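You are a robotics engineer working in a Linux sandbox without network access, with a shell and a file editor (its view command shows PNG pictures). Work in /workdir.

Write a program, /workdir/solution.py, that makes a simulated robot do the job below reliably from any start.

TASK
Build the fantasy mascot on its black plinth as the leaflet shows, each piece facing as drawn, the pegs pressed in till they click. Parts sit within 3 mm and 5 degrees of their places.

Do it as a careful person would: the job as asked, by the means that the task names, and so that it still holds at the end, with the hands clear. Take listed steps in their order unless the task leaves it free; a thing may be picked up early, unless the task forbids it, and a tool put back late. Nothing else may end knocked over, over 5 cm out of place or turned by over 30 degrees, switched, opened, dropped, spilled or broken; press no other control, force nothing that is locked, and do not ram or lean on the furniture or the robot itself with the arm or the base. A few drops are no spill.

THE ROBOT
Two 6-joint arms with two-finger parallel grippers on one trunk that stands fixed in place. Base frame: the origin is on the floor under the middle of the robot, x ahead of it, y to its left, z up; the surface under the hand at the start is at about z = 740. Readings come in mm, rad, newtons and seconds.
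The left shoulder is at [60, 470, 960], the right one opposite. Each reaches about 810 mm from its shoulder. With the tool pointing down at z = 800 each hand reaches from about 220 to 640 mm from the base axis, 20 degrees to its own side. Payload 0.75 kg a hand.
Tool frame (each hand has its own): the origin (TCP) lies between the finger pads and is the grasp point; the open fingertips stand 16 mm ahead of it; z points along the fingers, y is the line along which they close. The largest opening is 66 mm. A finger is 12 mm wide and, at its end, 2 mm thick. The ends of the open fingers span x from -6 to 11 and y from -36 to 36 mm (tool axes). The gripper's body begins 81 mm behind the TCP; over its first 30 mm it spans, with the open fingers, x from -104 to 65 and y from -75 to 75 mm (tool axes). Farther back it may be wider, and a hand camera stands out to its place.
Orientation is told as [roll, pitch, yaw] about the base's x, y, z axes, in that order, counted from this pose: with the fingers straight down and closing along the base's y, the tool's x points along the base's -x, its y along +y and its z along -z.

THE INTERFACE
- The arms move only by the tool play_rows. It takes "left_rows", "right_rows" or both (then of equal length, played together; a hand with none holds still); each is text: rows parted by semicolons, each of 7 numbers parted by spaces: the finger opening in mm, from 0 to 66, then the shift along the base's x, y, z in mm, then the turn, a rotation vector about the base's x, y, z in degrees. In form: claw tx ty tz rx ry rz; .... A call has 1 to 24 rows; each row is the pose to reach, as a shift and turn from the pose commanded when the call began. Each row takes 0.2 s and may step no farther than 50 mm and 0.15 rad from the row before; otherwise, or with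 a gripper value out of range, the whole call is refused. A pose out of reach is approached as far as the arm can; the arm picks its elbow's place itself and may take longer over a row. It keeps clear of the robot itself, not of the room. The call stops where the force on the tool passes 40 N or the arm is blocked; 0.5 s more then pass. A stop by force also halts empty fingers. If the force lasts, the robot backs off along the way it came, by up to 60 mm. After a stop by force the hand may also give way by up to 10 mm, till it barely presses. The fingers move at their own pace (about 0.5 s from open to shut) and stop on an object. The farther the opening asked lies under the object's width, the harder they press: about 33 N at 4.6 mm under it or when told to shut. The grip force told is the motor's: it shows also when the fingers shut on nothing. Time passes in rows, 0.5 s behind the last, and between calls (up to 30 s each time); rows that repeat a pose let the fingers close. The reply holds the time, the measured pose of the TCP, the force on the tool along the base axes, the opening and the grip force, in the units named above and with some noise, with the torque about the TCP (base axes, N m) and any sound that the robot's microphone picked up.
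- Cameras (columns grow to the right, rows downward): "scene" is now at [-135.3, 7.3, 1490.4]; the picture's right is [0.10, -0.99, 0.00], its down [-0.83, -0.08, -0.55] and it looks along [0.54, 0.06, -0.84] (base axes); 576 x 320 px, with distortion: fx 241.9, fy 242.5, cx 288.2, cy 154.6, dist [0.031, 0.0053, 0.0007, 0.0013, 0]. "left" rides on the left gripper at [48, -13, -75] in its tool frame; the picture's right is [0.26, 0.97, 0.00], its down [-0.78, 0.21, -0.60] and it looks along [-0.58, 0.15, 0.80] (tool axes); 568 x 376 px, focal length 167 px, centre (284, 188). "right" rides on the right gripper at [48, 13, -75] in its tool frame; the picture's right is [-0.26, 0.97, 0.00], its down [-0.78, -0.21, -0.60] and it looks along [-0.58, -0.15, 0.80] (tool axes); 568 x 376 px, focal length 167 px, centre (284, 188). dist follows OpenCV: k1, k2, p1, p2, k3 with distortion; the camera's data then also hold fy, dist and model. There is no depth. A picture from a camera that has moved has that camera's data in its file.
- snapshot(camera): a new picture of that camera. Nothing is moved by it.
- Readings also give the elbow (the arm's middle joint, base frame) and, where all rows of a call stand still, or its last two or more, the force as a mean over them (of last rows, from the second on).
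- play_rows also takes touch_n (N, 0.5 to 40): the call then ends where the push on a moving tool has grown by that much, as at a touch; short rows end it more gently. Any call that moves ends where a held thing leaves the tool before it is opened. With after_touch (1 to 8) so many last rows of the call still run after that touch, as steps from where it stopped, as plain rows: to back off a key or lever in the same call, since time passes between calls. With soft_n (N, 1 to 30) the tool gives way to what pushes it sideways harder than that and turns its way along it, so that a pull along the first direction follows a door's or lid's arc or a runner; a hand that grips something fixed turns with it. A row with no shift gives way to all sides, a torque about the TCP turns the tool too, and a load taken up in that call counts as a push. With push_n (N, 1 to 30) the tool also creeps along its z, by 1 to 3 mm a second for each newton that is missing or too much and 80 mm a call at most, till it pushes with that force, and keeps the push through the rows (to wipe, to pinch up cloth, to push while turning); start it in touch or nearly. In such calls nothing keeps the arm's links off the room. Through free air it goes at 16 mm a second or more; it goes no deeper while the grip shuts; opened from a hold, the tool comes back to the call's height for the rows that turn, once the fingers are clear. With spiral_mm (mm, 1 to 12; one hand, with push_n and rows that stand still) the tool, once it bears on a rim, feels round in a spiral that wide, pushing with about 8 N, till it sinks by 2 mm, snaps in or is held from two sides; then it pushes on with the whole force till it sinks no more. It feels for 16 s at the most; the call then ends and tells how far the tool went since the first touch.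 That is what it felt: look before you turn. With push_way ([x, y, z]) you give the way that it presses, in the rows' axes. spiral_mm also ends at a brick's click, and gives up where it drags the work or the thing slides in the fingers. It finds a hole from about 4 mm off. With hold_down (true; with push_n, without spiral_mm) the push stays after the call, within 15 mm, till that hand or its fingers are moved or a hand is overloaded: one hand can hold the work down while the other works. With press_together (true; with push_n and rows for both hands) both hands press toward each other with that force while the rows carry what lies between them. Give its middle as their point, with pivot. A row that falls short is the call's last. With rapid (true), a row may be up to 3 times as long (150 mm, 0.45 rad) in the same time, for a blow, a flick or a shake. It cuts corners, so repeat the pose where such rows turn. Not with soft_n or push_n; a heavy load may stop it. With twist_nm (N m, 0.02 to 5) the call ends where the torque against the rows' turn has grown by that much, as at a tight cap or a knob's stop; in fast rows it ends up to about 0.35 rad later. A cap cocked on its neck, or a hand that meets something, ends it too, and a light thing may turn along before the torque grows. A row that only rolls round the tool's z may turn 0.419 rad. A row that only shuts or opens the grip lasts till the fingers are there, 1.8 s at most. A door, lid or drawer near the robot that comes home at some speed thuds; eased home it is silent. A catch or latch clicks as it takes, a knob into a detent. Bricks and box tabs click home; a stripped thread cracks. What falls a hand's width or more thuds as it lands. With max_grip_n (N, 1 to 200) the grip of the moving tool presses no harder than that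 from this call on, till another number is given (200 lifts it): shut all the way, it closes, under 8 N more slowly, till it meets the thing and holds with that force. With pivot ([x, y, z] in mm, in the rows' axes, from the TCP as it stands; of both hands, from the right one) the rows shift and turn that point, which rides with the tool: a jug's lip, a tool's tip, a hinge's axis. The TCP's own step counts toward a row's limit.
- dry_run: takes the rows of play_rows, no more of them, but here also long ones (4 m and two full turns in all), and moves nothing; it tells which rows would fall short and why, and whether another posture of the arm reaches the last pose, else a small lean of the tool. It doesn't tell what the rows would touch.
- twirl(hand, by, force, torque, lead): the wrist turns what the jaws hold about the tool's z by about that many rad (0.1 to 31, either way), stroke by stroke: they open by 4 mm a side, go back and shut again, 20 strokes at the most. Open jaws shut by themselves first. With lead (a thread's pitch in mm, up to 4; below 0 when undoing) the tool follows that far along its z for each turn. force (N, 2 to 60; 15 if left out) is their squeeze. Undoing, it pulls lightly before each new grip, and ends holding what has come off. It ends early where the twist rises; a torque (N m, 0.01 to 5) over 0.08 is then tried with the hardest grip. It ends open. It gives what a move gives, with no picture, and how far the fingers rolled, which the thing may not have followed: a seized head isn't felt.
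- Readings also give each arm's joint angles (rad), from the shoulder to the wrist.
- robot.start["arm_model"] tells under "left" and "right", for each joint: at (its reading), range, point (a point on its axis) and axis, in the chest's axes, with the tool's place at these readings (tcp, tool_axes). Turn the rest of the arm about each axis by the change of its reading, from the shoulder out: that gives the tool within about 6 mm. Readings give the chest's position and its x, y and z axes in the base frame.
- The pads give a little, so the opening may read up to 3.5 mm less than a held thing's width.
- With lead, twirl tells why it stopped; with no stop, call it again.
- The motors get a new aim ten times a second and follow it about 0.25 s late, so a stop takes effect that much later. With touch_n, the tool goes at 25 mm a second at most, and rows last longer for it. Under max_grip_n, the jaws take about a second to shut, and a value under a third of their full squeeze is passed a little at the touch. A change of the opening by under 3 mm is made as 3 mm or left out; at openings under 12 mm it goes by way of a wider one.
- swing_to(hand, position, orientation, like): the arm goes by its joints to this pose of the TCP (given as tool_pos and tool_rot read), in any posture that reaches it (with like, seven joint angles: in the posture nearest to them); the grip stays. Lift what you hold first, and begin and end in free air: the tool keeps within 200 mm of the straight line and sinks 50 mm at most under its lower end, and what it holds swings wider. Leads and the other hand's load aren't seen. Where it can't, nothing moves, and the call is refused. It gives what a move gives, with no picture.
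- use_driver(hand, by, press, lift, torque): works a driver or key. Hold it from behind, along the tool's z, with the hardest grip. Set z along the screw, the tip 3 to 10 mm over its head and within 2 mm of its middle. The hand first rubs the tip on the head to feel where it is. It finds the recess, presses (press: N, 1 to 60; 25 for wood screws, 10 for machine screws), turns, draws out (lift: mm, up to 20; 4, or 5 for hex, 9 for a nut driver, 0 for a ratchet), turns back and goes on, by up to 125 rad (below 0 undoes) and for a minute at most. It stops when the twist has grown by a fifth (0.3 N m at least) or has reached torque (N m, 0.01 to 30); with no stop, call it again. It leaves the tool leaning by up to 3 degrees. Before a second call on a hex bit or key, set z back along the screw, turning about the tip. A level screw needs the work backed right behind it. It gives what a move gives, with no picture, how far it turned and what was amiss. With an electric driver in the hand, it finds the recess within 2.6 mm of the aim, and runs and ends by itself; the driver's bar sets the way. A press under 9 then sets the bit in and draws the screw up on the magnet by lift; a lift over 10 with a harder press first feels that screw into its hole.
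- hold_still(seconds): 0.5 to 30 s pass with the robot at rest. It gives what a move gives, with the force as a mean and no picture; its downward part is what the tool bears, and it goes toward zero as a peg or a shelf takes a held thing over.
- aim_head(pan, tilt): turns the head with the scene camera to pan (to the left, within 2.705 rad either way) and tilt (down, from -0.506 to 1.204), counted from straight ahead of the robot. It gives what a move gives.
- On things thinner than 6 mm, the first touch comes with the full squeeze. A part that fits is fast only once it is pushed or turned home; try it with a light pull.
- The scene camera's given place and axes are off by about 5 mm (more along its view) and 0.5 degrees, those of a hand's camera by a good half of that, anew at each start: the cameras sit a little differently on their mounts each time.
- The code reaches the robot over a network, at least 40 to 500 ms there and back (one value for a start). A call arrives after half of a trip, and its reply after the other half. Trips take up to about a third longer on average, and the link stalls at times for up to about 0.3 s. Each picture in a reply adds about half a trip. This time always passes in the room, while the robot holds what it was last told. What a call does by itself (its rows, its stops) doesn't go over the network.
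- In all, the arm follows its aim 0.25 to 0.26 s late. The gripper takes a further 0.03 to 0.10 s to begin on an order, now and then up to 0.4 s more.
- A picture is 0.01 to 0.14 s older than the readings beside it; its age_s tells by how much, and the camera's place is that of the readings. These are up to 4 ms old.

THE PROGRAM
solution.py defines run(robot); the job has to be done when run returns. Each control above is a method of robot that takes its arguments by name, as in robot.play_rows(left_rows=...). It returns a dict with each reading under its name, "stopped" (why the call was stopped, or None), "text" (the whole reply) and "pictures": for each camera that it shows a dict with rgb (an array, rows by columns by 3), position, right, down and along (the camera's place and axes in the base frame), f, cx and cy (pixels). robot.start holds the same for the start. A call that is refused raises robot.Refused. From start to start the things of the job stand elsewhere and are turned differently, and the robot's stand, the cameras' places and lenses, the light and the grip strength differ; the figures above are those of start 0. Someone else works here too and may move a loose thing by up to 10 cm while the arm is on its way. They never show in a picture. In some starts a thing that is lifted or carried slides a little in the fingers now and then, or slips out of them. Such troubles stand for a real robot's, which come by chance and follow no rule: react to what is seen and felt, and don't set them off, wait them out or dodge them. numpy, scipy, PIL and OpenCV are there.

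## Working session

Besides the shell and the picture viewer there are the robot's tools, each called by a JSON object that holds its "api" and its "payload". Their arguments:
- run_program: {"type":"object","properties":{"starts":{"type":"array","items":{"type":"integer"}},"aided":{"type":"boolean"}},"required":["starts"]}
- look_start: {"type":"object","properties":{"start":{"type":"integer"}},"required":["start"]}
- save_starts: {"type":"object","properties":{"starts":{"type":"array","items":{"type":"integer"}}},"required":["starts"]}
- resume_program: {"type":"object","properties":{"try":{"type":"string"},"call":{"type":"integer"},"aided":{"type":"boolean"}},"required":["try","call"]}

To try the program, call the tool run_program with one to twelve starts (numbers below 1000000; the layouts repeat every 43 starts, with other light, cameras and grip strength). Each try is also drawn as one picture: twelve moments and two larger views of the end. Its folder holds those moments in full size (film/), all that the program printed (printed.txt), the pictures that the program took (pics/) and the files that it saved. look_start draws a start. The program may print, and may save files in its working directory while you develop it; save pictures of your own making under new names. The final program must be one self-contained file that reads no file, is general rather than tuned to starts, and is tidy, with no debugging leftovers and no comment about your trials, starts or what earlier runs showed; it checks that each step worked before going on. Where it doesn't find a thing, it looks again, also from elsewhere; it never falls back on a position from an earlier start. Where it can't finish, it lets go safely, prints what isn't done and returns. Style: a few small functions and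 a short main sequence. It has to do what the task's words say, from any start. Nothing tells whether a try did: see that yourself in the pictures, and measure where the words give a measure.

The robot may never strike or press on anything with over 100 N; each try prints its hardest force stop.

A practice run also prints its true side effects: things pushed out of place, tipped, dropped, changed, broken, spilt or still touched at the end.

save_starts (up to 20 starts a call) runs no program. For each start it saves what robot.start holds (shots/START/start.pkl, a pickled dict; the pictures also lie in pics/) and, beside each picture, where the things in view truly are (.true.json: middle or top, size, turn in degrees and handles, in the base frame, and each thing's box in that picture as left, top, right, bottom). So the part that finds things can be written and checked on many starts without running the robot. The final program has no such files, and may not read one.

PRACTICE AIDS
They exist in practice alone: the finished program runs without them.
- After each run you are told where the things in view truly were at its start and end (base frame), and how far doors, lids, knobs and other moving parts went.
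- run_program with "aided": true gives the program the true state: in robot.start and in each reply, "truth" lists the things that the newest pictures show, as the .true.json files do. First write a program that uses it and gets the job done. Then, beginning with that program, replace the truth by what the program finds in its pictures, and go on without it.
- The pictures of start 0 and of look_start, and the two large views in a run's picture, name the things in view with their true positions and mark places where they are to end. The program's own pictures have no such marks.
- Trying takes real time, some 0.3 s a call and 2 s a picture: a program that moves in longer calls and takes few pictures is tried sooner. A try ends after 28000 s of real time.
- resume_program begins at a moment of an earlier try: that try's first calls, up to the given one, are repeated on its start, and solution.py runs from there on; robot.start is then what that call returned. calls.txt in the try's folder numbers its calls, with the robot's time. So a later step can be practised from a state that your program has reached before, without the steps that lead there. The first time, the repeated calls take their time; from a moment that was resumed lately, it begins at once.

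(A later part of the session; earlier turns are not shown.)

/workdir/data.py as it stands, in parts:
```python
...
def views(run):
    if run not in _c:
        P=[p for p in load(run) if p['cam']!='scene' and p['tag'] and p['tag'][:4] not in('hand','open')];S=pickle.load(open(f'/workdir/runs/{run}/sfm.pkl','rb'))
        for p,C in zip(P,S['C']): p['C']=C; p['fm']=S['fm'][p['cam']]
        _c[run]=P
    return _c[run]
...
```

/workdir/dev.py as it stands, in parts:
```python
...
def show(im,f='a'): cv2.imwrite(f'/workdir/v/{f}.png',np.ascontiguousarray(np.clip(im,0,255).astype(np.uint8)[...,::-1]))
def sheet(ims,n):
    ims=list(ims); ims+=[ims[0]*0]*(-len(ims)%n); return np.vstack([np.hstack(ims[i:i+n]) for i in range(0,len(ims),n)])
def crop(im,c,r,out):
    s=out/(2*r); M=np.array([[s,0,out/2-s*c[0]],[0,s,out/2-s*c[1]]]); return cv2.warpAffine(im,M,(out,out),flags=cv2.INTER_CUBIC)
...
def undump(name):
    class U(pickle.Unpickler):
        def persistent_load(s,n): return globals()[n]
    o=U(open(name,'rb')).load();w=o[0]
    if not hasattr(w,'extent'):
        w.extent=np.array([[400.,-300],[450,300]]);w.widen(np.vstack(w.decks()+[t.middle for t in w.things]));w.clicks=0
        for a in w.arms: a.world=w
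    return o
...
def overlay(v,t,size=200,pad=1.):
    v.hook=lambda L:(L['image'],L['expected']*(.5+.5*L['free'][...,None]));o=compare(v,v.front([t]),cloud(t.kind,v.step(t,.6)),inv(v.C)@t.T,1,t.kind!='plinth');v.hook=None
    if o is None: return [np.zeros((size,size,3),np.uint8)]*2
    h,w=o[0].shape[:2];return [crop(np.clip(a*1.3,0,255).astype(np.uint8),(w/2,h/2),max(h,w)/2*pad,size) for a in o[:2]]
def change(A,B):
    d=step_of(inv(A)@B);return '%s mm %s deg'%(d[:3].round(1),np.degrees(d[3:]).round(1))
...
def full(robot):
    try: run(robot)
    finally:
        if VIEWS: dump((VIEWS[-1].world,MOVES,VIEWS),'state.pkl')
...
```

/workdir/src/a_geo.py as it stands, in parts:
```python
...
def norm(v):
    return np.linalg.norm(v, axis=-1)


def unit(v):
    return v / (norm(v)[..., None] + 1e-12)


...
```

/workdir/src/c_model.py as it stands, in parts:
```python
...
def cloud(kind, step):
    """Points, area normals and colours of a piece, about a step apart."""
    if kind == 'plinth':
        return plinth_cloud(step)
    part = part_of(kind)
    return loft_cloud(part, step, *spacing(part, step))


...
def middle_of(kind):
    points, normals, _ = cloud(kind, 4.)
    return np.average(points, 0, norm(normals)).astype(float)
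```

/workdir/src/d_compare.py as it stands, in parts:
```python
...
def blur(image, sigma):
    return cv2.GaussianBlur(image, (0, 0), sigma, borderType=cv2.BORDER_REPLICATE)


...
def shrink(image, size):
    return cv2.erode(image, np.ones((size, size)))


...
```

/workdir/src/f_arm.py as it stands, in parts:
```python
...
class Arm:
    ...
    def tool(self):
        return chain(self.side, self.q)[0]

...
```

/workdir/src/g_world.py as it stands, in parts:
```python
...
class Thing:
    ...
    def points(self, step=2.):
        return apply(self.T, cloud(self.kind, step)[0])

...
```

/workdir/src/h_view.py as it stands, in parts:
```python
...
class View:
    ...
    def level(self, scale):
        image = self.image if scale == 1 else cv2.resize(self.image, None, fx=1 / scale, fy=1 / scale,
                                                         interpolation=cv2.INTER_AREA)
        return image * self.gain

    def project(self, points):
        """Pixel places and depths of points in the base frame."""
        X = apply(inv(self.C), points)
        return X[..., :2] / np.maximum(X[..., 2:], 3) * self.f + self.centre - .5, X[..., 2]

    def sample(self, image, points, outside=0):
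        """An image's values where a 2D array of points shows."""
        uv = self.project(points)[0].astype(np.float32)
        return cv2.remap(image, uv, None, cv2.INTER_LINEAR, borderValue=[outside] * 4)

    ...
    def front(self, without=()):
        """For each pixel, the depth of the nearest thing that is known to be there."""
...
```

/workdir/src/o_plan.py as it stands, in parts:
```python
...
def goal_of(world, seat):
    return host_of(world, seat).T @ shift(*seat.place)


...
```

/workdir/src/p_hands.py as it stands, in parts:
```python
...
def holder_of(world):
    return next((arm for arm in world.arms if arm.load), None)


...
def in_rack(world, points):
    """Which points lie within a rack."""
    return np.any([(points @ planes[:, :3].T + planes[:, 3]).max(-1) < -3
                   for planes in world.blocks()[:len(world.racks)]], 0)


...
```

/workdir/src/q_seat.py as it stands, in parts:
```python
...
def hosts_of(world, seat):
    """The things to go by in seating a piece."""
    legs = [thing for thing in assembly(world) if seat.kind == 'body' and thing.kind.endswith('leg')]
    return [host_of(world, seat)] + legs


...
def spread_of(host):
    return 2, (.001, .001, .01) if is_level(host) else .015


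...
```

View /workdir/v/a.png

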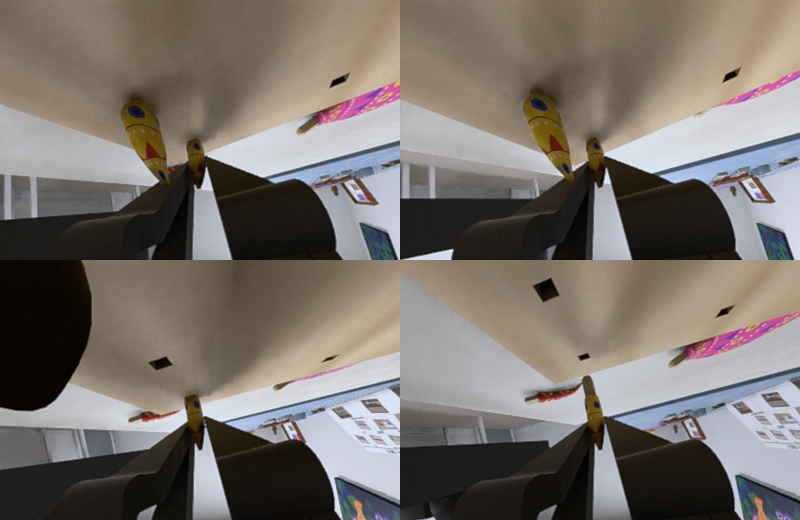

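```bash
cd /workdir; cat > t.py <<'E'
from dev import *
import glob
def grain2(view, grid, mask):
    free = view.sample(shrink(view.front(), 7), grid) > view.project(grid)[1] - 8
    free = (free & mask).astype(np.float32)
    seen = np.log(view.sample(view.level(1).mean(2), grid) + 10) * free
    return (blur(seen, 1) / (blur(free, 1) + 1e-3) - blur(seen, 4) / (blur(free, 4) + 1e-3)) * free
for f in sorted(glob.glob('runs/039_*/draw_*.pkl')):
    w,b,a,g=undump(f);arm=b.arm;rise=a.tool[:3,3]-b.tool[:3,3]
    out=[]
    for r in (50,30):
        G=g[50-r:51+r,50-r:51+r]-[0,0,2];m=in_rack(w,G-5*UP);p=grain2(b,G,m)[4:-4,4:-4]
        out.append([cv2.matchTemplate(grain2(a,G+k*rise,m),p,cv2.TM_CCORR_NORMED).max().round(2) for k in (0,1)])
    # picture change round the peg
    uv=b.project(np.r_[g[50,50,:2],DECK])[0].astype(int);win=np.s_[max(uv[1]-60,0):uv[1]+60,max(uv[0]-80,0):uv[0]+80]
    print(f[5:],np.array(out).ravel(),rise[2].round(1))
E
python3 t.py;  ./lg 039_start32 3000 3490 "PLAN|TROUBLE|PRESSED|SEAT|shut|ANEW|stay|in\?|seen" 50 170 | sed -E "s/\['fill', 'place', //"
```

```text
039_start0/draw_469.pkl [0.52 0.16 0.31 0.34] 22.4
039_start0/draw_508.pkl [0.45 0.08 0.48 0.1 ] 20.2
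039_start0/draw_545.pkl [0.94 0.85 0.46 0.45] 21.3
039_start0/draw_587.pkl [0.84 0.12 0.54 0.24] 21.0
039_start0/draw_627.pkl [0.67 0.65 0.59 0.62] 20.2
039_start32/draw_456.pkl [0.05 0.44 0.07 0.55] 8.3
039_start32/draw_488.pkl [0.69 0.61 0.69 0.61] 0.5
039_start32/draw_654.pkl [0.29 0.63 0.37 0.63] 19.7
039_start32/draw_695.pkl [0.81 0.1  0.24 0.32] 23.5
039_start32/draw_753.pkl [0.64 0.25 0.43 0.42] 22.7
039_start32/draw_841.pkl [0.37 0.21 0.39 0.33] 29.1
039_start32/draw_909.pkl [0.61 0.56 0.34 0.25] 22.2
[3002 641] in? True [1. -0.2 7.7] [-2. 2.2 4.3]
[3004 641] seen [1.637 0.323 4.303] [0.022 -0.026 0.016]
[3012 641] PRESSED 22.0 of 28 [-2.6 -0.9 -2.4] [0.6 -3.7 18. ] 0.0 1
[3017 641] SEAT left ear clicks 1 True [2.2 0.1 0.1] mm [0.7 -0.2 1.2] deg [31.5 -11.9 23.8]
[3017 642] PLAN right ear (29.3, 12, 23.7) right 1 cost 6.0 at [0. 0. -10.] z [-1. 0. -0.] y [0. -1. -0.] w 6 p 6 wedge 0.00 right ear [356.3 -70.4 742.2] yaw 17 tilt 103
[3036 642] shut right ear 4.8 [5.5]
[3037 643] stay inf
[3053 644] shut right ear 7.0 [7.738]
[3056 645] stay 1.2957864861546455
[3088 650] in? True [0.6 0.6 9. ] [0.9 -2.1 4.6]
[3090 651] seen [-0.833 -0.358 5.082] [-0.019 0.012 -0.06 ]
[3095 651] PRESSED 16.0 of 22 [1.2 0.3 -1.9] [-1.4 1.9 9.8] 0.0 1
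[3099 651] SEAT right ear clicks 1 True [1.9 0.1 -0.1] mm [-0.1 -0.5 1.5] deg [31.2 12.1 23.6]
[3099 661] PLAN left wing (-20, -17, 32.4) right 1 cost 9.7 at [12. -16. 52.] z [0.37 -0.76 0.54] y [0.9 0.16 -0.4 ] w 53 p 54 wedge -0.01 left wing [601. -340.3 752.6] y
[3127 662] shut left wing 49.6 [52.503]
[3128 663] stay inf
[3164 672] shut left wing 12.5 [8.232]
[3167 672] TROUBLE 1657 the fingers missed the left wing 'bring', 'hand_over', 'take_hold']
[3179 672] stay inf
[3210 679] shut left wing 12.2 [8.232]
[3213 682] stay 2.1613323153841035
[3281 698] in? False [16.9 -8.4 10.9] [-8.6 8.7 1.2]
[3297 698] in? False [5.9 -2.2 14. ] [0.4 -3.4 11.9]
[3342 719] in? False [4.8 1.4 15.5] [5.6 -7.6 13.8]
[3353 719] in? True [1.3 0.1 5.8] [2. -3.6 4.5]
[3354 725] seen [-0.584 0.206 3.924] [0.007 0.046 0.01 ]
[3367 725] PRESSED 20.0 of 21 [-3.7 0. -0.9] [-1.5 6.5 11.4] 0.40000000000000036 0
[3372 727] SEAT left wing clicks 0 True [-0.3 0.4 3.4] mm [2.4 -0.5 -3.3] deg [-20.3 -16.6 35.8]
[3372 728] ANEW left cost 6.2 at [17. -13. 62.] z [0. 0.93 0.36] y [-0.87 -0.18 0.46] w 48 p 51 wedge 0.32
[3416 731] shut left wing 0.0 [48.153]
[3419 731] TROUBLE 1765 the fingers missed the left wing ['fill', 'press_again', 'press_anew', 'take_hold']
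[3445 737] SEAT left wing clicks 0 True [-0.2 0.3 2.3] mm [0.5 -0.1 1.1] deg [-20.2 -16.7 34.7]
[3445 738] ANEW left cost 7.9 at [4. -6. 43.] z [-0.24 0.87 0.43] y [-0.91 -0.36 0.2 ] w 49 p 52 wedge 0.04
[3469 739] shut left wing 0.0 [49.446]
[3472 739] TROUBLE 1790 the fingers missed the left wing ['fill', 'press_again', 'press_anew', 'take_hold']
[3489 742] SEAT left wing clicks 0 True [-1.9 3.3 1.9] mm [2.3 0.3 1. ] deg [-21.9 -13.7 34.3]
```

```bash
cd /workdir; cat src/c_model.py | head -140; grep -n "wing" src/b_parts.py | cut -c1-200 | head
```

```text
# ---------------------------------------------------------------- models of the pieces


def paint(part, v, u):
    """The folk pattern: rows of eyes and of triangles, parted by dots and lines."""
    band = np.floor(v * part['bands'])
    y, x = v * part['bands'] - band, u % 1 - .5
    eye = (part['bands'] - band) % 2 == 1
    ground, ring, triangle = part['colours']
    out = np.zeros(y.shape + (3,), np.float32) + COLOUR[ground]
    for k, colour in part.get('caps', ()):
        out[band == k] = COLOUR[colour]
    out[np.hypot((y - .16) / .05, (u * 3 % 1 - .5) / .25) < 1] = COLOUR['white']
    out[eye & (np.hypot((y - .572) / .217, x / .305) < 1)] = COLOUR[ring]
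    out[eye & (np.hypot((y - .572) / .087, x / .135) < 1)] = COLOUR['black']
    out[(np.abs(y - .968) < .02) & (band < part['bands'] - 1)] = COLOUR['black']
    out[~eye & (np.abs(x) < .74 * (y - .452))] = COLOUR[triangle]
    return out


def skin(part, v, u):
    """Points of the lofted skin, v along it and u (in repeats of the pattern) round it."""
    rings = np.array(part['rings'], float)
    x, y, z, a, b = CubicSpline(np.linspace(0, 1, rings.shape[1]), rings, axis=1)(v)
    angle = 2 * np.pi * u / part['repeats']
    swell = 1 + part['square'] * np.sin(2 * angle) ** 2
    across, along = np.maximum(a, .05) * swell * np.cos(angle), np.maximum(b, .05) * swell * np.sin(angle)
    if 'floor' in part:
        return np.stack(np.broadcast_arrays(x, y + across, np.maximum(z + along, part['floor'])), -1)
    return np.stack(np.broadcast_arrays(x + across, y + along, z), -1)


def facets(grid):
    """Middles and area normals of a grid's cells."""
    a, b, c, d = grid[:-1, :-1], grid[:-1, 1:], grid[1:, 1:], grid[1:, :-1]
    return ((a + b + c + d) / 4).reshape(-1, 3), np.cross(b - d, c - a).reshape(-1, 3) / 2


def spacing(part, step):
    v = np.linspace(0, 1, 100)
    grid = skin(part, v[:, None], np.linspace(0, part['repeats'], 25)[None])
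    length = np.r_[0, np.cumsum(norm(np.diff(grid, axis=0)).max(1))]
    girth = norm(np.diff(grid, axis=1)).max() * 24
    rows = np.interp(np.linspace(0, length[-1], int(length[-1] / step) + 2), length, v)
    return rows, np.linspace(0, part['repeats'], int(girth / step) + 7)


def decorate(part, points, colours):
    """Paints the holes, and the head's eyes and mouth."""
    x, y, z = np.moveaxis(points, -1, 0)
    for hx, hy, side, width in part.get('holes', ()):
        inside = np.maximum(np.abs(x - hx), np.abs(y - hy)) < width / 2
        colours[inside & ((z - z.mean()) * side > 0)] = COLOUR['hole']
    for sx, sz, a, b, colour in part.get('spots', ()):
        colours[np.hypot((x - sx) / a, (z - sz) / b) < 1] = COLOUR[colour]
    return colours


def peg_grid(x, y, z0, z1, width, step):
    n = int(8 / step) + 1
    a, one = np.linspace(-1, 1, n + 1)[:-1], np.ones(n)
    square = np.r_[np.c_[a, -one], np.c_[one, a], np.c_[-a, one], np.c_[-one, -a], [[-1, -1]]]
    way = np.sign(z1 - z0)
    profile = np.array([[width / 2, z0], [width / 2, z1 - 3 * way], [width / 2 - 1.4, z1], [0, z1]])
    r, z = np.vstack([np.linspace(a, b, int(norm(b - a) / step) + 1, endpoint=False)
                      for a, b in zip(profile, profile[1:])] + [profile[-1]]).T
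    grid = np.dstack([r[:, None, None] * square + [x, y], z[:, None] + 0 * square[:, 0]])
    return grid[::int(way)]


def loft_cloud(part, step, v, u):
    fine_v, fine_u = (np.interp((np.arange(3 * len(a) - 3) + .5) / 3, np.arange(len(a)), a) for a in (v, u))
    colours = paint(part, *np.broadcast_arrays(fine_v[:, None], fine_u[None]))
    if 'holes' in part:
        colours = decorate(part, skin(part, fine_v[:, None], fine_u[None]), colours)
    colours = cv2.resize(colours, (len(u) - 1, len(v) - 1), interpolation=cv2.INTER_AREA)
    grid = skin(part, v[:, None], u[None])
    k = np.linspace(0, 1, len(u) // 7 + 2)[:, None, None]
    low, high = grid[0].mean(0), grid[-1].mean(0)
    faces = [(grid, colours.reshape(-1, 3)), (low + k * (grid[0] - low), COLOUR[part['colours'][0]]),
             (high + k[::-1] * (grid[-1] - high), COLOUR[part['colours'][0]])]
    model = join_faces(faces)
    for x, y, root, tip, width in part.get('pegs', ()):
        bare = (np.abs(model[0] - [x, y, root]) > [width / 2, width / 2, 1]).any(1)
        peg = join_faces([(peg_grid(x, y, root, tip, width, step), COLOUR['wood'])])
        model = [np.r_[old[bare], new] for old, new in zip(model, peg)]
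    return model


def join_faces(faces):
    cells = [facets(grid) for grid, _ in faces]
    colours = [np.broadcast_to(colour, cell[0].shape) for cell, (_, colour) in zip(cells, faces)]
    return [np.vstack(a).astype(np.float32) for a in (*zip(*cells), colours)]


def plinth_cloud(step):
    """The plinth's top with its ovals, holes and arrow."""
    nx, ny = int(210 / step), int(110 / step)
    x, y = np.meshgrid((np.arange(3 * nx) + .5) * 70 / nx - 105, (np.arange(3 * ny) + .5) * 110 / 3 / ny - 55)
    y = np.abs(y)
    colours = np.zeros(x.shape + (3,), np.float32) + COLOUR['slate']
    for oval, hole, colour in ((-48.4, -44, 'violet'), (37.7, 42, 'orange')):
        colours[np.hypot((x - oval) / 19, (y - 17) / 12.5) < 1] = COLOUR[colour]
        colours[np.maximum(np.abs(x - hole), np.abs(y - 17)) < 4.6] = COLOUR['hole']
    colours[(x < -73) & (y < .65 * (x + 95))] = COLOUR['yellow']
    colours = cv2.resize(colours, (nx, ny), interpolation=cv2.INTER_AREA)
    x, y = np.meshgrid(np.linspace(-105, 105, nx + 1), np.linspace(-55, 55, ny + 1))
    points, normals, colours = join_faces([(np.dstack([x, y, 0 * x]), colours.reshape(-1, 3))])
    keep = (points[:, 0] > -101) & (points[:, 0] < 66) & (np.abs(points[:, 1]) < 39)
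    return points[keep], normals[keep], colours[keep]


def part_of(kind):
    """The model of a kind of piece; a right one is the left one mirrored."""
    part = dict(PARTS[kind.replace('right', 'left')])
    if kind.startswith('right'):
        part['rings'] = np.array(part['rings']) * [[1], [-1], [1], [1], [1]]
    return part


@lru_cache(maxsize=60)
def cloud(kind, step):
    """Points, area normals and colours of a piece, about a step apart."""
    if kind == 'plinth':
        return plinth_cloud(step)
    part = part_of(kind)
    return loft_cloud(part, step, *spacing(part, step))


@lru_cache
def length_of(kind):
    return np.ptp(cloud(kind, 4.)[0], axis=0).max()


@lru_cache
def middle_of(kind):
    points, normals, _ = cloud(kind, 4.)
    return np.average(points, 0, norm(normals)).astype(float)
108:    'left wing': dict(
```

```bash
cd /workdir; cat > t.py <<'E'
from dev import *
def ortho(kind,R,s=2.2,size=300):
    p,n,c=cloud(kind,.4)[:3];q=(p-middle_of(kind))@R.T;o=np.argsort(-q[:,2]);u=(q[o,:2]*s+size/2).astype(int)
    im=np.full((size,size,3),220,np.uint8);sh=.45+.55*np.abs((unit(n)@R.T)[o,2]);ok=(u>=0).all(1)&(u<size).all(1)
    im[u[ok,1],u[ok,0]]=np.clip(c[o]*sh[:,None]*1.3,0,255)[ok];return im
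Rs=[np.array([[1,0,0],[0,0,-1],[0,1,0.]]),np.array([[0,1,0],[0,0,-1],[-1,0,0.]]),np.array([[1,0,0],[0,-1,0],[0,0,-1.]])]
row=[ortho('left wing',R) for R in Rs]
w,M,V=undump('runs/039_start32/trouble_1657.pkl');t=[x for x in w.things if x.kind=='left wing'][0]
ims=[]
for v in V[-2:]:
    ims+=[crop(np.clip(v.level(1)*1.3,0,255).astype(np.uint8),(284,188),188,300)]+overlay(v,t,300)
show(sheet(row+ims,3))
E
python3 t.py
```

```text
(no output)
```

View /workdir/v/a.png

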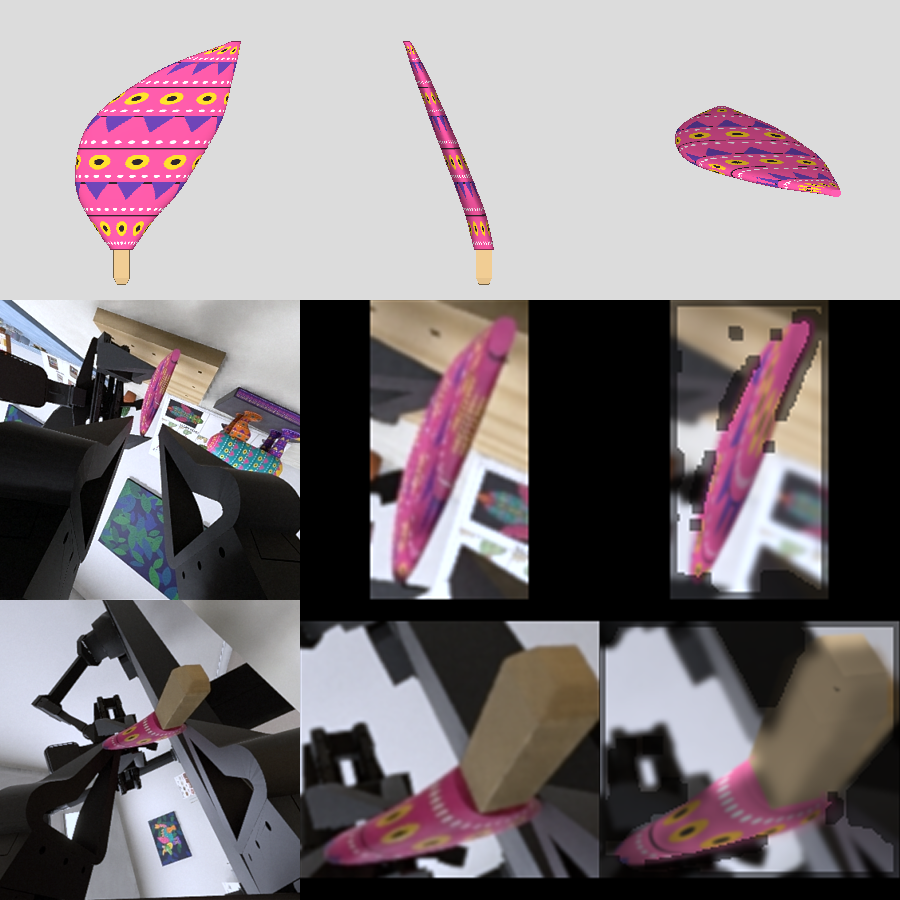

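```bash
cd /workdir; ./lg 039_start32 3160 3372 "." 90 150 | grep -v watch; echo; ./lg 039_start0 2080 2301 "PLAN|TROUBLE|PRESSED|SEAT|shut|ANEW|stay|in\?|seen|measure" 30 170
```

```text
[3164 672] shut left wing 12.5 [8.232]
[3167 672] TROUBLE 1657 the fingers missed the left wing ['fill', 'place', 'bring', 'hand_over', 'take_hold']
[3179 672] stay inf
[3179 675] options [6.088 6.578 7.292 8.784]
[3190 675] match left wing [0.437] [6312.] [0.5 -0.1 0.2] mm [-0.5 -0.6 -0.3] deg
[3190 678] wide match [0.614] [6401. 6458.] [0.1 0.5 -1.1] mm [-0.7 -0.6 -0.7] deg
[3202 679] at grasp [-1.3 -1.8 -0.4] mm [0.1 0.3 0.3] deg [1.3 1.2 -0.6]
[3203 679] at grasp [-1.3 -1.7 -0.2] mm [0.1 0.1 0.3] deg [2.1 0.3 -3.7]
[3210 679] shut left wing 12.2 [8.232]
[3213 679] match left wing [0.979] [10695.] [2.4 1.9 -3.4] mm [-0.5 -1.5 -1.6] deg
[3213 682] wide match [0.875] [8617. 8752.] [-9.8 -0.4 0.4] mm [-2.5 3.4 -2.3] deg
[3213 682] stay 2.1613323153841035
[3218 682] TEXT 1678 play_rows ['stopped in row 4 (right hand): the force on the tool passed its limit at 46 N (the readings are from after the stop) 
[3218 682] CUT ['stopped in row 4 (right hand): the force on the tool passed its limit at 46 N (the readings are from after the stop) (hand on the oth
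[3257 698] measure [0.323 0.133] [11814. 36825.] piece [-6. 0.1 2.2] mm [-0.6 3.3 1.4] deg host [1.3 1.9 0.4] mm [0. -0. -0.3] deg
[3257 698] off [23.41 -19.28 39.06] [-0.2 -0.3 -0.9]
[3268 698] off [28.93 -17.89 14.92] [-0.8 -2.6 -2.7]
[3270 698] off [25. -15.14 15.01] [-0.6 -2.5 -2.2]
[3272 698] off [25.12 -14.74 19.63] [-0.5 -2.5 -2.1]
[3274 698] off [21.15 -12.42 20.71] [-0.4 -2.3 -1.7]
[3276 698] off [19.33 -12.07 17.69] [-0.4 -2.3 -1.7]
[3278 698] off [15.47 -11.35 15.43] [-0.5 -2. -1.3]
[3281 698] in? False [16.9 -8.4 10.9] [-8.6 8.7 1.2]
[3284 698] off [30.42 -15.64 20.53] [0.2 -3.6 -2.2]
[3286 698] off [13.47 -7.53 20.46] [-0.1 -1.9 -1. ]
[3287 698] off [11.02 -5.86 20.54] [0. -1.6 -0.8]
[3289 698] off [9.22 -6.54 18.54] [-0.1 -1.3 -0.7]
[3290 698] off [5.61 -3.78 18.49] [-0.1 -1.1 -0.4]
[3292 698] off [5.66 -3.17 17.63] [0.1 -1.1 -0.6]
[3293 698] off [3.96 -3.11 17.83] [-0.1 -0.9 -0.4]
[3297 698] in? False [5.9 -2.2 14. ] [0.4 -3.4 11.9]
[3314 707] measure [0.634 0.144] [12656. 38048.] piece [-2.2 0.9 0.2] mm [0.2 3.8 1. ] deg host [0.7 0.6 0.2] mm [-0. 0. 0.3] deg
[3314 707] match left wing [0.754] [11764.] [-2.6 0.8 -0.2] mm [0.2 3.9 1.7] deg
[3314 711] wide match [0.598] [10968. 11253.] [-2.4 0.3 -0.2] mm [-0.9 4. 2. ] deg
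[3314 713] measure [0.634 0.144] [12656. 38048.] piece [-2.2 0.9 0.2] mm [0.2 3.8 1. ] deg host [0.7 0.6 0.2] mm [-0. 0. 0.3] deg
[3324 716] measure [0.46 0.176] [30695. 50582.] piece [-2.1 0.8 0.4] mm [0.1 3.7 1.6] deg host [0.9 0.9 0.3] mm [-0. 0. 0.3] deg
[3324 717] match left wing [0.391] [29106.] [-2.4 0.8 -0.1] mm [-0.1 4. 1.9] deg
[3324 719] measure [0.267 0.154] [29084. 49534.] piece [0.4 0.2 0.2] mm [-0.1 -0.3 0.1] deg host [1. 1.2 0.1] mm [-0. 0. 0.3] deg
[3324 719] off [4.19 -4.21 17.26] [0.6 2.6 0.6]
[3332 719] off [4.36 -4.03 13.62] [-0.5 -0.4 -0.5]
[3333 719] off [4.18 -2.97 14.2 ] [-0.3 -0.2 -0.6]
[3334 719] off [1.85 -3. 14.67] [-0.2 0.2 -0.4]
[3336 719] off [0.71 -3.08 16.05] [-0.6 0. -0.3]
[3337 719] off [0.06 -1.64 17.38] [-0.2 0.2 -0.1]
[3339 719] off [1.17 -0.8 18.89] [-0.1 -0.1 -0.1]
[3342 719] in? False [4.8 1.4 15.5] [5.6 -7.6 13.8]
[3344 719] off [3.65 2.33 22.15] [1. -0.6 -0.5]
[3346 719] off [0.4 -1.34 23.23] [0. -0.1 -0.1]
[3347 719] off [1.02 -0.11 22.14] [0.2 -0.2 -0.1]
[3348 719] off [0.89 0.51 21.11] [0.3 -0.1 -0. ]
[3350 719] off [-0.1 -1.2 20.92] [-0.1 0.1 -0. ]
[3351 719] off [0.83 0.07 21.28] [0.2 -0.1 0. ]
[3353 719] in? True [1.3 0.1 5.8] [2. -3.6 4.5]
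[3354 719] down [1.135 0.616 3.144] [0.003 -0.002 -0.006]
[3354 721] measure [0.411 0.167] [21811. 16459.] piece [-1.3 -0.4 0.7] mm [0.2 2.8 0.6] deg host [-0.5 -0.2 -0.1] mm [-0. 0. -0.1] deg
[3354 721] match left wing [0.408] [21704.] [-2. -0.8 -0.5] mm [-0.1 3.3 0.7] deg
[3354 724] wide match [0.408] [21233. 20896.] [-0.1 -0. -1.5] mm [-0.2 3.2 0.3] deg
[3354 725] measure [0.42 0.165] [21873. 16251.] piece [-0.9 -0.4 1.8] mm [0.4 -0.4 0.4] deg host [-0.2 -0.1 -0.4] mm [-0. 0. -0.1] deg
[3354 725] seen [-0.584 0.206 3.924] [0.007 0.046 0.01 ]
[3361 725] press 5.0 [-0. -0. 0.] [-1.3 -0.7 -1.6] [11.9 -5.5 6.2] 7.0
[3362 725] press 9.0 [0. -0. 0.] [-1.6 -0.3 -1.6] [8.1 -0.8 6.2] 7.0
[3363 725] press 12.0 [-0.4 -0. -0.2] [-1.7 -0.2 -1.7] [10.9 -5.5 9.6] 7.0
[3364 725] press 14.0 [-1.6 0. -0.6] [-1.6 -0. -1.6] [4. 2.7 8. ] 7.0
[3365 725] press 16.0 [-1.9 -0.1 -0.8] [-1.6 -0.1 -1.6] [12. -6.4 12.4] 7.0
[3366 725] press 18.0 [-2.8 0. -0.7] [-1.6 0.1 -1.6] [8.1 -2.5 13.6] 7.0
[3367 725] press 20.0 [-3.7 0. -0.9] [-1.4 0.1 -1.5] [-1.5 6.5 11.4] 7.4
[3367 725] PRESSED 20.0 of 21 [-3.7 0. -0.9] [-1.5 6.5 11.4] 0.40000000000000036 0
[3372 726] measure [0.717 0.205] [18074. 17090.] piece [-0.5 -0.4 1.5] mm [-0.4 0.5 -0.4] deg host [0.6 -2.3 -0.9] mm [0.1 0. 0.4] deg
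[3372 726] match left wing [0.277] [19071.] [1.9 1.6 4.1] mm [3.5 -0.3 -2.8] deg
[3372 727] measure [0.281 0.219] [19206. 17022.] piece [-1. -3.4 -1.2] mm [-1. -0.2 -0.1] deg host [0.9 -1.9 -0.7] mm [0.1 0. 0.4] deg
[3372 727] SEAT left wing clicks 0 True [-0.3 0.4 3.4] mm [2.4 -0.5 -3.3] deg [-20.3 -16.6 35.8]
[3372 728] ANEW left cost 6.2 at [17. -13. 62.] z [0. 0.93 0.36] y [-0.87 -0.18 0.46] w 48 p 51 wedge 0.32

[2105 314] shut left wing 50.7 [52.762]
[2107 315] stay inf
[2129 318] shut left wing 7.0 [8.257]
[2132 320] stay 2.133288864981516
[2155 329] measure [0.502 0.156] [28570. 36824.] piece [-1.2 -0.5 -1.2] mm [-0.7 0.3 -0.8] deg host [0.6 -0.7 1.3] mm [-0. 0. 0.1] deg
[2155 331] measure [0.498 0.157] [28490. 36952.] piece [-0. -0.2 0.1] mm [0. 0.1 -0.5] deg host [0.5 -0.7 1.2] mm [-0. 0. 0.1] deg
[2180 351] measure [0.5 0.149] [29532. 63510.] piece [-0.6 -0.1 -1.2] mm [-0.1 0.3 -0.7] deg host [0.6 -0.9 1.7] mm [-0. 0. 0.] deg
[2180 353] measure [0.499 0.148] [29498. 63484.] piece [-0. -0.5 -0.4] mm [-0. 0.1 -0.6] deg host [0.6 -0.9 1.6] mm [-0. 0. 0.] deg
[2192 363] measure [0.499 0.148] [30429. 91239.] piece [-0.1 -0.4 -0.5] mm [-0. 0.2 -0.6] deg host [0.7 -1. 1.9] mm [-0. 0. -0.] deg
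[2192 367] measure [0.497 0.149] [30427. 91198.] piece [-0. -0.6 -0.7] mm [0. 0.1 -0.5] deg host [0.7 -0.9 1.9] mm [-0. 0. -0.] deg
[2192 367] TROUBLE 1135 the left wing or its seat is not to be seen ['fill', 'place', 'insert']
[2233 369] stay 2.302526906259868
[2267 381] measure [0.403 0.163] [14493. 35661.] piece [0.3 -0.5 1.1] mm [0. -0.1 0.6] deg host [-0.2 0.1 -0.2] mm [-0. 0. -0.2] deg
[2267 383] measure [0.401 0.161] [14513. 35562.] piece [-0.3 0.2 0.1] mm [0.3 0.1 -0. ] deg host [-0.1 0.1 -0.1] mm [-0. 0. -0.2] deg
[2285 383] in? True [0.2 0.2 8.6] [3.1 -4.7 2.9]
[2286 385] measure [0.361 0.153] [19726. 21802.] piece [-0.2 0. 0.5] mm [-0.1 0.6 -0. ] deg host [-0.1 -0.3 -0.3] mm [-0. -0. -0.3] deg
[2286 385] seen [-0.369 0.687 4.34 ] [0.003 0.007 0.003]
[2296 385] PRESSED 18.0 of 21 [-1.3 0.5 -1.3] [4.3 -7.6 14.7] 0.0 1
[2301 387] measure [0.176 0.114] [25215. 18858.] piece [-0.1 -0.1 1.2] mm [0.2 -0.1 -0.4] deg host [0.4 0.1 0.3] mm [-0. 0. -0.1] deg
[2301 387] SEAT left wing clicks 1 True [-0.4 -0.3 0.9] mm [0.2 -0.1 -0.3] deg [-20.4 -17.3 33.3]
[2301 387] TROUBLE 1175 no right wing can be picked up ['fill', 'place', 'fetch']
```

```bash
cd /workdir; grep -m1 "TEXT 1678" runs/039_start32/say.txt | cut -c1-400; cat > t.py <<'E'
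from dev import *
w,M,V=undump('runs/039_start0/trouble_1135.pkl');t=[x for x in w.things if x.kind=='left wing'][0]
ims=[]
for v in V[-5:-2]:
    T=t.T;r=fit([[t]],[v],[(2,.05)],(2,1.4,1,1,.7,.7));print(v.arm.name,r.misfit,r.pixels,change(T,t.T))
    ims+=[crop(np.clip(v.level(1)*1.3,0,255).astype(np.uint8),(284,188),188,330)]+overlay(v,t,330);t.T=T
show(sheet(ims,3))
E
python3 t.py
```

```text
[3218 682]    TEXT 1678 play_rows ['stopped in row 4 (right hand): the force on the tool passed its limit at 46 N (the readings are from after the stop) (hand on the other arm); the commanded pose is now the measured one']
left [0.321] [11657.] [-0.6 -0.8 -3.5] mm [0.2 0.  0.4] deg
right [0.055] [2589.] [-0.4  0.3 -0.5] mm [ 0.7 -0.1  0.3] deg
right [0.155] [12713.] [ 0.1  0.1 -0.3] mm [-0.1 -0.2  0. ] deg
```

View /workdir/v/a.png

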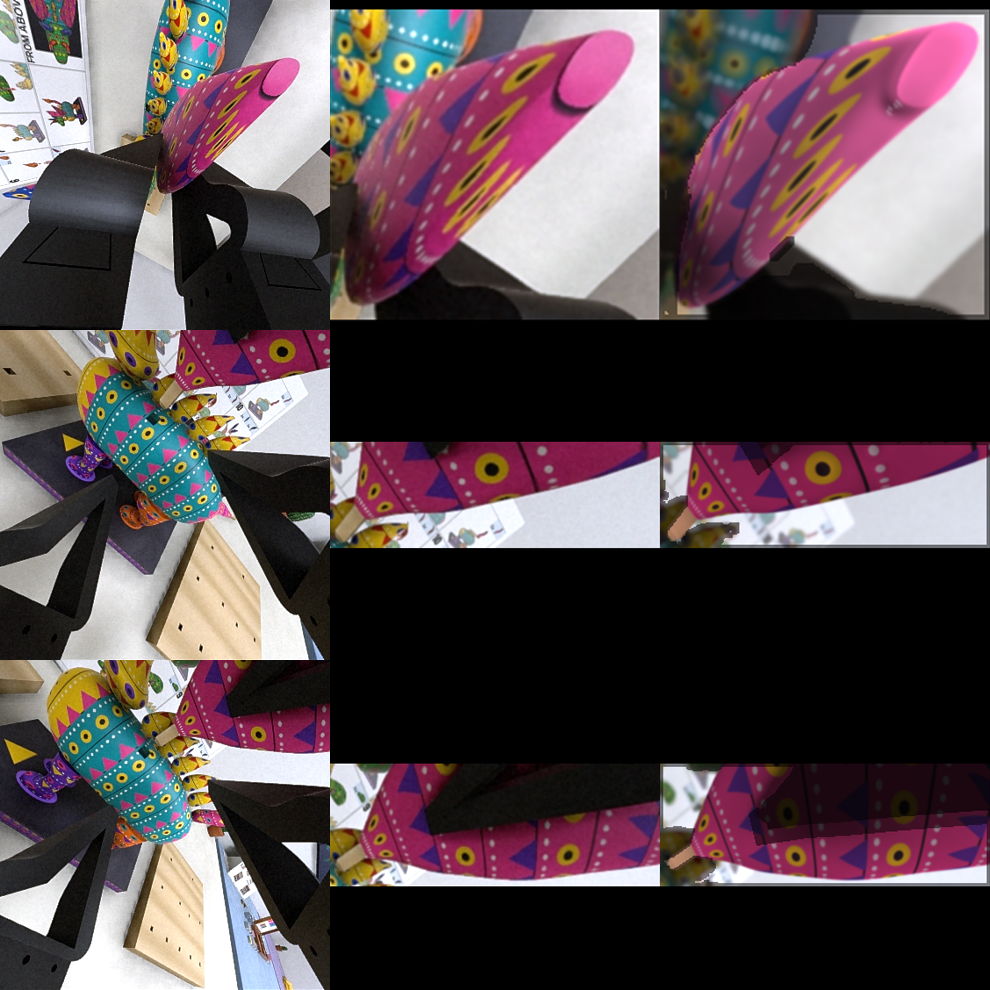

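```bash
cd /workdir; grep -H "TROUBLE" runs/039_*/say.txt runs/040_*/say.txt | grep -v "right wing\|spine" | sed -E "s/runs.//; s/.say.txt//; s/\['fill', //" | cut -c1-150; cat > t.py <<'E'
from dev import *
import dev
def test(f,kind,n):
    w,M,V=undump('runs/'+f+'.pkl');arm=holder_of(w);t=arm.load
    seat=min((s for s in SEATS if s.kind==t.kind),key=lambda s:norm(goal_of(w,s)[:3,3]-t.T[:3,3]));hosts=hosts_of(w,seat)
    i=max(i for i,v in enumerate(V) if v.arm is arm);views=V[i:]
    t0=time.time();r=fit([[t],hosts],views,[(2,.04),spread_of(hosts[0])],(2,1.4,1,1,.7,.7,.7),(1.2,.004));print(f,t.kind,r.misfit,r.pixels,'%.1fs'%(time.time()-t0))
    for v in views:
        keep=[x.T for x in [t]+hosts];r=fit([[t],hosts],[v],[(.01,.0001)]*2,(1,.7,.7,.7),(1.2,.004));print('   ',v.arm.name,r.misfit,r.pixels)
        for x,T in zip([t]+hosts,keep): x.T=T
for f in sys.argv[1:]: test(f,0,0)
E
python3 t.py 039_start0/trouble_1135 039_start32/trouble_395 039_start0/trouble_803
```

```text
039_start0:[1548 251] TROUBLE 803 the fingers missed the neck 'place', 'bring', 'hand_over', 'take_hold']
039_start0:[2192 367] TROUBLE 1135 the left wing or its seat is not to be seen 'place', 'insert']
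039_start32:[272 46] TROUBLE 188 the fingers missed the hind leg 'place', 'bring', 'hand_over', 'take_hold']
039_start32:[738 194] TROUBLE 395 the body or its seat is not to be seen 'place', 'insert']
039_start32:[1004 269] TROUBLE 495 the arm was stopped 'place', 'insert', 'travel', 'follow']
039_start32:[2064 538] TROUBLE 1008 the flame is not where it was 'place', 'fetch', 'pick', 'come_to']
039_start32:[2211 557] TROUBLE 1087 the flame is not where it was 'press_again', 'press_anew', 'come_to']
039_start32:[2287 564] TROUBLE 1134 the neck or its seat is not to be seen 'place', 'insert']
039_start32:[2318 567] TROUBLE 1146 the neck or its seat is not to be seen 'place', 'insert']
039_start32:[2638 607] TROUBLE 1326 the fingers missed the right horn 'place', 'fetch', 'pick', 'take_hold']
039_start32:[3167 672] TROUBLE 1657 the fingers missed the left wing 'place', 'bring', 'hand_over', 'take_hold']
039_start32:[3419 731] TROUBLE 1765 the fingers missed the left wing 'press_again', 'press_anew', 'take_hold']
039_start32:[3472 739] TROUBLE 1790 the fingers missed the left wing 'press_again', 'press_anew', 'take_hold']
039_start32:[3545 752] TROUBLE 1857 no left wing can be picked up 'place', 'fetch']
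039_start32:[3604 764] TROUBLE 1915 a pose is out of reach 'place', 'fetch', 'pick', 'take_hold', 'steer', 'glide', 'straight']
040_start19:[431 66] TROUBLE 265 the fingers missed the hind leg 'place', 'fetch', 'pick', 'take_hold']
040_start19:[633 88] TROUBLE 435 the hind leg slipped out of the fingers 'place', 'insert', 'travel', 'follow', 'check_hold']
040_start19:[982 134] TROUBLE 681 no hind leg can be picked up 'place', 'fetch']
040_start19:[1088 144] TROUBLE 777 no hind leg can be picked up 'place', 'fetch']
039_start0/trouble_1135 left wing [0.497 0.149] [30427. 91198.] 13.0s
    left [1.13  0.102] [13563.  4925.]
    right [0.055 0.147] [ 2606. 15222.]
    right [0.264 0.13 ] [12937. 16869.]
    right [0.947 0.128] [  945. 26601.]
    right [1.024 0.118] [  913. 27672.]
039_start32/trouble_395 body [0.582 0.215] [101830.  53667.] 6.5s
    left [1.004 1.   ] [46058.     0.]
    right [0.295 0.176] [17580. 17869.]
    right [0.258 0.219] [13395. 13694.]
    right [0.396 0.218] [11048.  7999.]
    right [0.224 0.233] [18360. 14028.]
039_start0/trouble_803 neck [0.149 0.106] [ 5507. 23449.] 0.8s
    left [0.147 0.112] [ 4281. 16559.]
    right [0.158 0.09 ] [1225. 6893.]
```

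```bash
cd /workdir; cat > t.py <<'E'
from dev import *
import dev
w,M,V=undump('runs/039_start32/trouble_395.pkl');arm=holder_of(w);t=arm.load
i=max(i for i,v in enumerate(V) if v.arm is arm);views=V[i:];v=views[0];T=t.T
ims=overlay(v,t,330)
for k in range(3):
    r=fit([[t]],[v],[(3,.05)],(3,2,2,1.4,1,1,.7),(.3,.001));print(r.misfit,r.pixels,change(T,t.T))
ims+=overlay(v,t,330)[1:]
print(np.sort(v.project(t.points())[1])[[0,100,1000,3000]])
show(sheet(ims,3))
E
python3 t.py; ./lg 039_start32 607 740 "match|measure|shut" 12
```

```text
[0.967] [41470.] [-2.1  1.2 -7.6] mm [0.9 6.2 0.8] deg
[0.963] [42684.] [-2.9  1.5 -9.9] mm [2.1 8.3 0.7] deg
[0.952] [43614.] [ -3.4   1.  -11.6] mm [ 3.6  9.9 -0.1] deg
[12.043 12.295 13.252 14.854]
[607 88] measure [0.142 0.187] [2997. 11041.] piece [1.7 0.2 -1.1] mm [0.4 -0.7 0.4] deg host [0.5 0.3 -0.2] mm [-0. 0. 0.1] deg
[618 97] match body [0.308] [19355.] [-0.2 0.9 -0.5] mm [0.2 -0.5 -0. ] deg
[632 97] shut body 57.9 [57.795]
[634 98] match body [0.573] [28257.] [-0.1 0.2 0.6] mm [-0.2 -0.8 0.3] deg
[634 102] wide match [0.537] [28185. 28291.] [-0.2 0. 0.4] mm [0.1 -0.7 0.2] deg
[662 111] measure [0.675 0.229] [71541. 32026.] piece [0.8 1.2 0.5] mm [0.4 0.4 0.1] deg host [1.4 1. 0.9] mm [-0.1 0.1 -0.2] deg
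[662 112] match body [0.644] [70848.] [0.5 1.8 -0.2] mm [0.1 0.9 0.3] deg
[662 123] wide match [0.662] [79297. 78624.] [1.9 3.4 -0.4] mm [-0.2 0.8 -0.5] deg
[662 127] measure [0.675 0.229] [71541. 32026.] piece [0.8 1.2 0.5] mm [0.4 0.4 0.1] deg host [1.4 1. 0.9] mm [-0.1 0.1 -0.2] deg
[697 134] measure [0.658 0.215] [83229. 40071.] piece [0.3 1.2 0.4] mm [0.3 0.5 0.2] deg host [1.3 0.6 0.7] mm [-0.1 0.2 -0.1] deg
[697 135] match body [0.616] [82285.] [0. 1.5 0.2] mm [0.1 1.2 0.3] deg
[697 149] wide match [0.639] [90066. 89110.] [0.4 2.3 0.2] mm [-0.1 0.9 -0. ] deg
```

View /workdir/v/a.png

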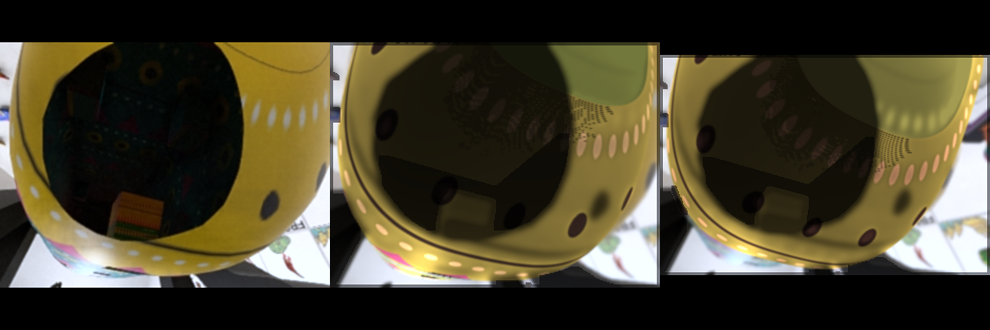

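```bash
cd /workdir; ./lg 039_start32 2040 2330 "match|measure|shut|PLAN|TROUBLE|ANEW|PRESSED" 40 140 | awk '!s[$1$3$4]++'; ./lg 039_start32 246 273 "match|shut|at grasp" 8;  ./lg 039_start0 1501 1549 "PLAN|match|shut|at grasp" 12; cat > t.py <<'E'
from dev import *
import dev
ims=[]
for f,kind,idx in (('039_start32/trouble_1008','flame',[-1]),('039_start32/trouble_1087','flame',[-1]),('039_start32/trouble_1134','neck',[-5]),('039_start32/trouble_1146','neck',[-5])):
    w,M,V=undump('runs/%s.pkl'%f);t=[x for x in w.things if x.kind==kind][0]
    for i in idx:
        v=V[i];ims+=[crop(np.clip(v.level(1)*1.3,0,255).astype(np.uint8),(284,170),150,200)]+overlay(v,t,200);print(f,v.arm.name,np.sort(v.project(t.points())[1])[[0,100,-1]])
show(sheet(ims,6))
E
python3 t.py
```

```text
[2045 533] PRESSED 14.0 of 21 [0.3 -0.5 -1.6] [-2.2 1.2 11.2] 0.0 1
[2049 534] measure [0.148 0.13 ] [5313. 27610.] piece [-0.8 0.1 0. ] mm [0.5 0.2 0.1] deg host [0.1 0.3 -0.2] mm [-0. -0. -0.1] deg
[2049 537] PLAN flame (23.9, 0, 64.7) right 2 cost 7.3 at [0. 0. 14.] z [-0. -1. -0.] y [0.99 -0. -0.11] w 27 p 28 wedge -0.01 flame [291.6 
[2064 537] match flame [1.45] [1250.] [0.2 -0.6 1.6] mm [0.5 -0.1 -0.1] deg
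[2064 538] wide match [1.329] [839. 1054.] [11.9 -14.9 17. ] mm [16. 7.4 10.8] deg
[2064 538] TROUBLE 1008 the flame is not where it was ['fill', 'place', 'fetch', 'pick', 'come_to']
[2077 539] match flame [1.454] [2413.] [-0.2 -2.7 0.4] mm [1.2 1. -9.3] deg
[2077 540] wide match [1.436] [1904. 1923.] [-11. -6.9 -1.6] mm [3.6 10.2 -34.9] deg
[2086 545] PLAN flame (23.9, 0, 64.7) right 2 cost 11.9 at [1. 2. 17.] z [0.17 -0.71 0.69] y [-0.97 0. 0.24] w 27 p 28 wedge 0.07 flame [342
[2093 545] match flame [0.107] [1265.] [0.4 -0.9 0.9] mm [0.4 -0.1 0. ] deg
[2101 545] shut flame 24.6 [26.605]
[2103 545] match flame [0.136] [2002.] [0.7 -1.2 -1.2] mm [1.3 -4.8 4.4] deg
[2114 548] match flame [0.239] [2628.] [0. 0.6 -0.6] mm [-0.4 -1.6 0.8] deg
[2130 548] shut flame 16.6 [14.998]
[2133 548] match flame [0.612] [2118.] [-3.9 0.3 -3.3] mm [-0.1 -0.6 1.8] deg
[2133 549] wide match [0.195] [2056. 2061.] [-4.4 -0. -4.8] mm [-1.2 -1.9 2. ] deg
[2144 550] match flame [0.466] [1579.] [-0.4 0.1 -0.2] mm [0.1 -0.1 -0.2] deg
[2144 551] wide match [0.289] [1555. 1564.] [-0.8 0.2 -0.7] mm [0.2 -0.1 -0.2] deg
[2151 551] shut flame 25.0 [26.573]
[2153 551] match flame [0.294] [3150.] [0.2 0.1 0.4] mm [1.5 -0.3 -0.1] deg
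[2180 554] measure [0.198 0.144] [4337. 4593.] piece [-1.3 -1.6 -1.9] mm [-1.5 -0.6 -0.4] deg host [1.5 1.5 -1.6] mm [-0.4 0.4 0. ] deg
[2187 554] measure [0.172 0.146] [2956. 3393.] piece [1. 0.9 0.4] mm [-0.9 -0.4 -0.5] deg host [0.1 0.9 -0.3] mm [-0.1 0.1 0.3] deg
[2191 554] PRESSED 12.0 of 20 [0.7 -0.4 -1.1] [-0.5 0.2 8.6] -1.0 0
[2195 554] measure [0.132 0.128] [2827. 3119.] piece [-0.4 -0.1 1.8] mm [-0.5 -0.5 -0.9] deg host [-0.4 0.2 -0. ] mm [-0.2 0.3 -0.4] deg
[2195 555] ANEW right cost 1.1 at [-0. 0. 38.] z [-0.87 0. 0.5 ] y [-0. -1. -0.] w 12 p 15 wedge 0.25
[2211 557] match flame [0.503] [916.] [-0.4 -3.2 2.2] mm [0.1 -0.7 -1. ] deg
[2211 557] wide match [0.519] [881. 876.] [-2.1 -3.1 4.2] mm [0.1 -0.4 -1.4] deg
[2211 557] TROUBLE 1087 the flame is not where it was ['fill', 'press_again', 'press_anew', 'come_to']
[2227 558] match body [0.132] [16356.] [-0.5 -1.7 1.4] mm [-0. 0. -0.2] deg
[2227 559] measure [1. 1.] [0. 0.] piece [-0. -0. 0.] mm [0. -0. 0.] deg host [-0. 0. -0.] mm [0. -0. 0.] deg
[2232 560] measure [0.094 0.121] [2107. 2548.] piece [-1.2 -0.5 1. ] mm [-0.3 -1. -1. ] deg host [-0.6 0.2 -1.5] mm [-0.4 -0.8 -0.1] deg
[2232 560] ANEW right cost 2.6 at [5. 0. 29.] z [-0.87 0. 0.5 ] y [0. 1. 0.] w 14 p 15 wedge 0.20
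[2243 561] match flame [0.147] [801.] [-0.2 -1.1 2.1] mm [0.7 -0.9 1.6] deg
[2249 561] shut flame 12.8 [13.879]
[2249 561] match flame [0.197] [1468.] [-0.8 0.3 0.8] mm [0.8 1.8 -1.2] deg
[2256 561] PRESSED 20.0 of 29 [1.1 -1. -2. ] [1.4 -1.4 16.2] 0.0 1
[2260 561] measure [0.146 0.133] [790. 854.] piece [-0.1 -0.8 1.6] mm [0.8 -1.2 1.7] deg host [-0.8 -0.1 1.6] mm [0.5 0. 0.1] deg
[2260 562] PLAN neck (-57.5, 0, 30.7) left 0 cost 2.2 at [-9. -2. 36.] z [-0.61 0.68 -0.4 ] y [0.69 0.71 0.15] w 24 p 25 wedge 0.47 neck [45
[2263 562] match neck [0.122] [1905.] [-0.2 -0.2 0.1] mm [0.1 -0.1 -0.1] deg
[2274 562] shut neck 22.1 [23.627]
[247 44] match hind leg [0.114] [10708.] [-0.8 0.2 -0.8] mm [0.3 0.4 0.6] deg
[260 46] match hind leg [0.15] [13353.] [-0. 0.3 -0.2] mm [0.1 -0.2 -0.4] deg
[265 46] at grasp [0.9 -2.2 -1.3] mm [0.2 -0.1 -0.1] deg [-1. -0.9 -0.8]
[267 46] at grasp [1. -2.1 -1.4] mm [0.2 -0.1 -0.1] deg [-0.7 -1.5 -1.1]
[269 46] shut hind leg 5.4 [19.062]
[1501 246] PLAN neck (-57.5, 0, 30.7) left 1 cost 5.1 at [-7. 0. 16.] z [-0.97 0. -0.26] y [-0. -1. 0.] w 41 p 42 wedge -0.02 neck [512. 488.7 757.2] 
[1510 247] match neck [0.123] [2295.] [-0.4 0.5 0.3] mm [-0. 0.1 -0.3] deg
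[1515 247] at grasp [-0. 0.5 1.1] mm [0.1 0.2 -0.2] deg [-5.7 -1.3 0.6]
[1517 247] shut neck 40.6 [40.662]
[1518 247] match neck [0.146] [4154.] [-0.9 -0.1 -0. ] mm [-0.4 0.4 0. ] deg
[1532 251] match neck [0.145] [5465.] [1. 0.2 -0.3] mm [-0. -0.4 0.1] deg
[1541 251] at grasp [-1.9 -3.1 -3.4] mm [0.3 -0.7 0.6] deg [-1.5 -5.9 -1. ]
[1542 251] at grasp [-1.5 -3.1 -2.7] mm [0.1 -0.4 0.4] deg [-1.6 -7.2 -1.6]
[1545 251] shut neck 6.7 [21.275]
039_start32/trouble_1008 right [116.722 119.884 149.878]
039_start32/trouble_1087 right [ 94.906  97.171 135.584]
039_start32/trouble_1134 left [233.743 235.966 272.092]
039_start32/trouble_1146 left [ 73.901  78.981 130.191]
```

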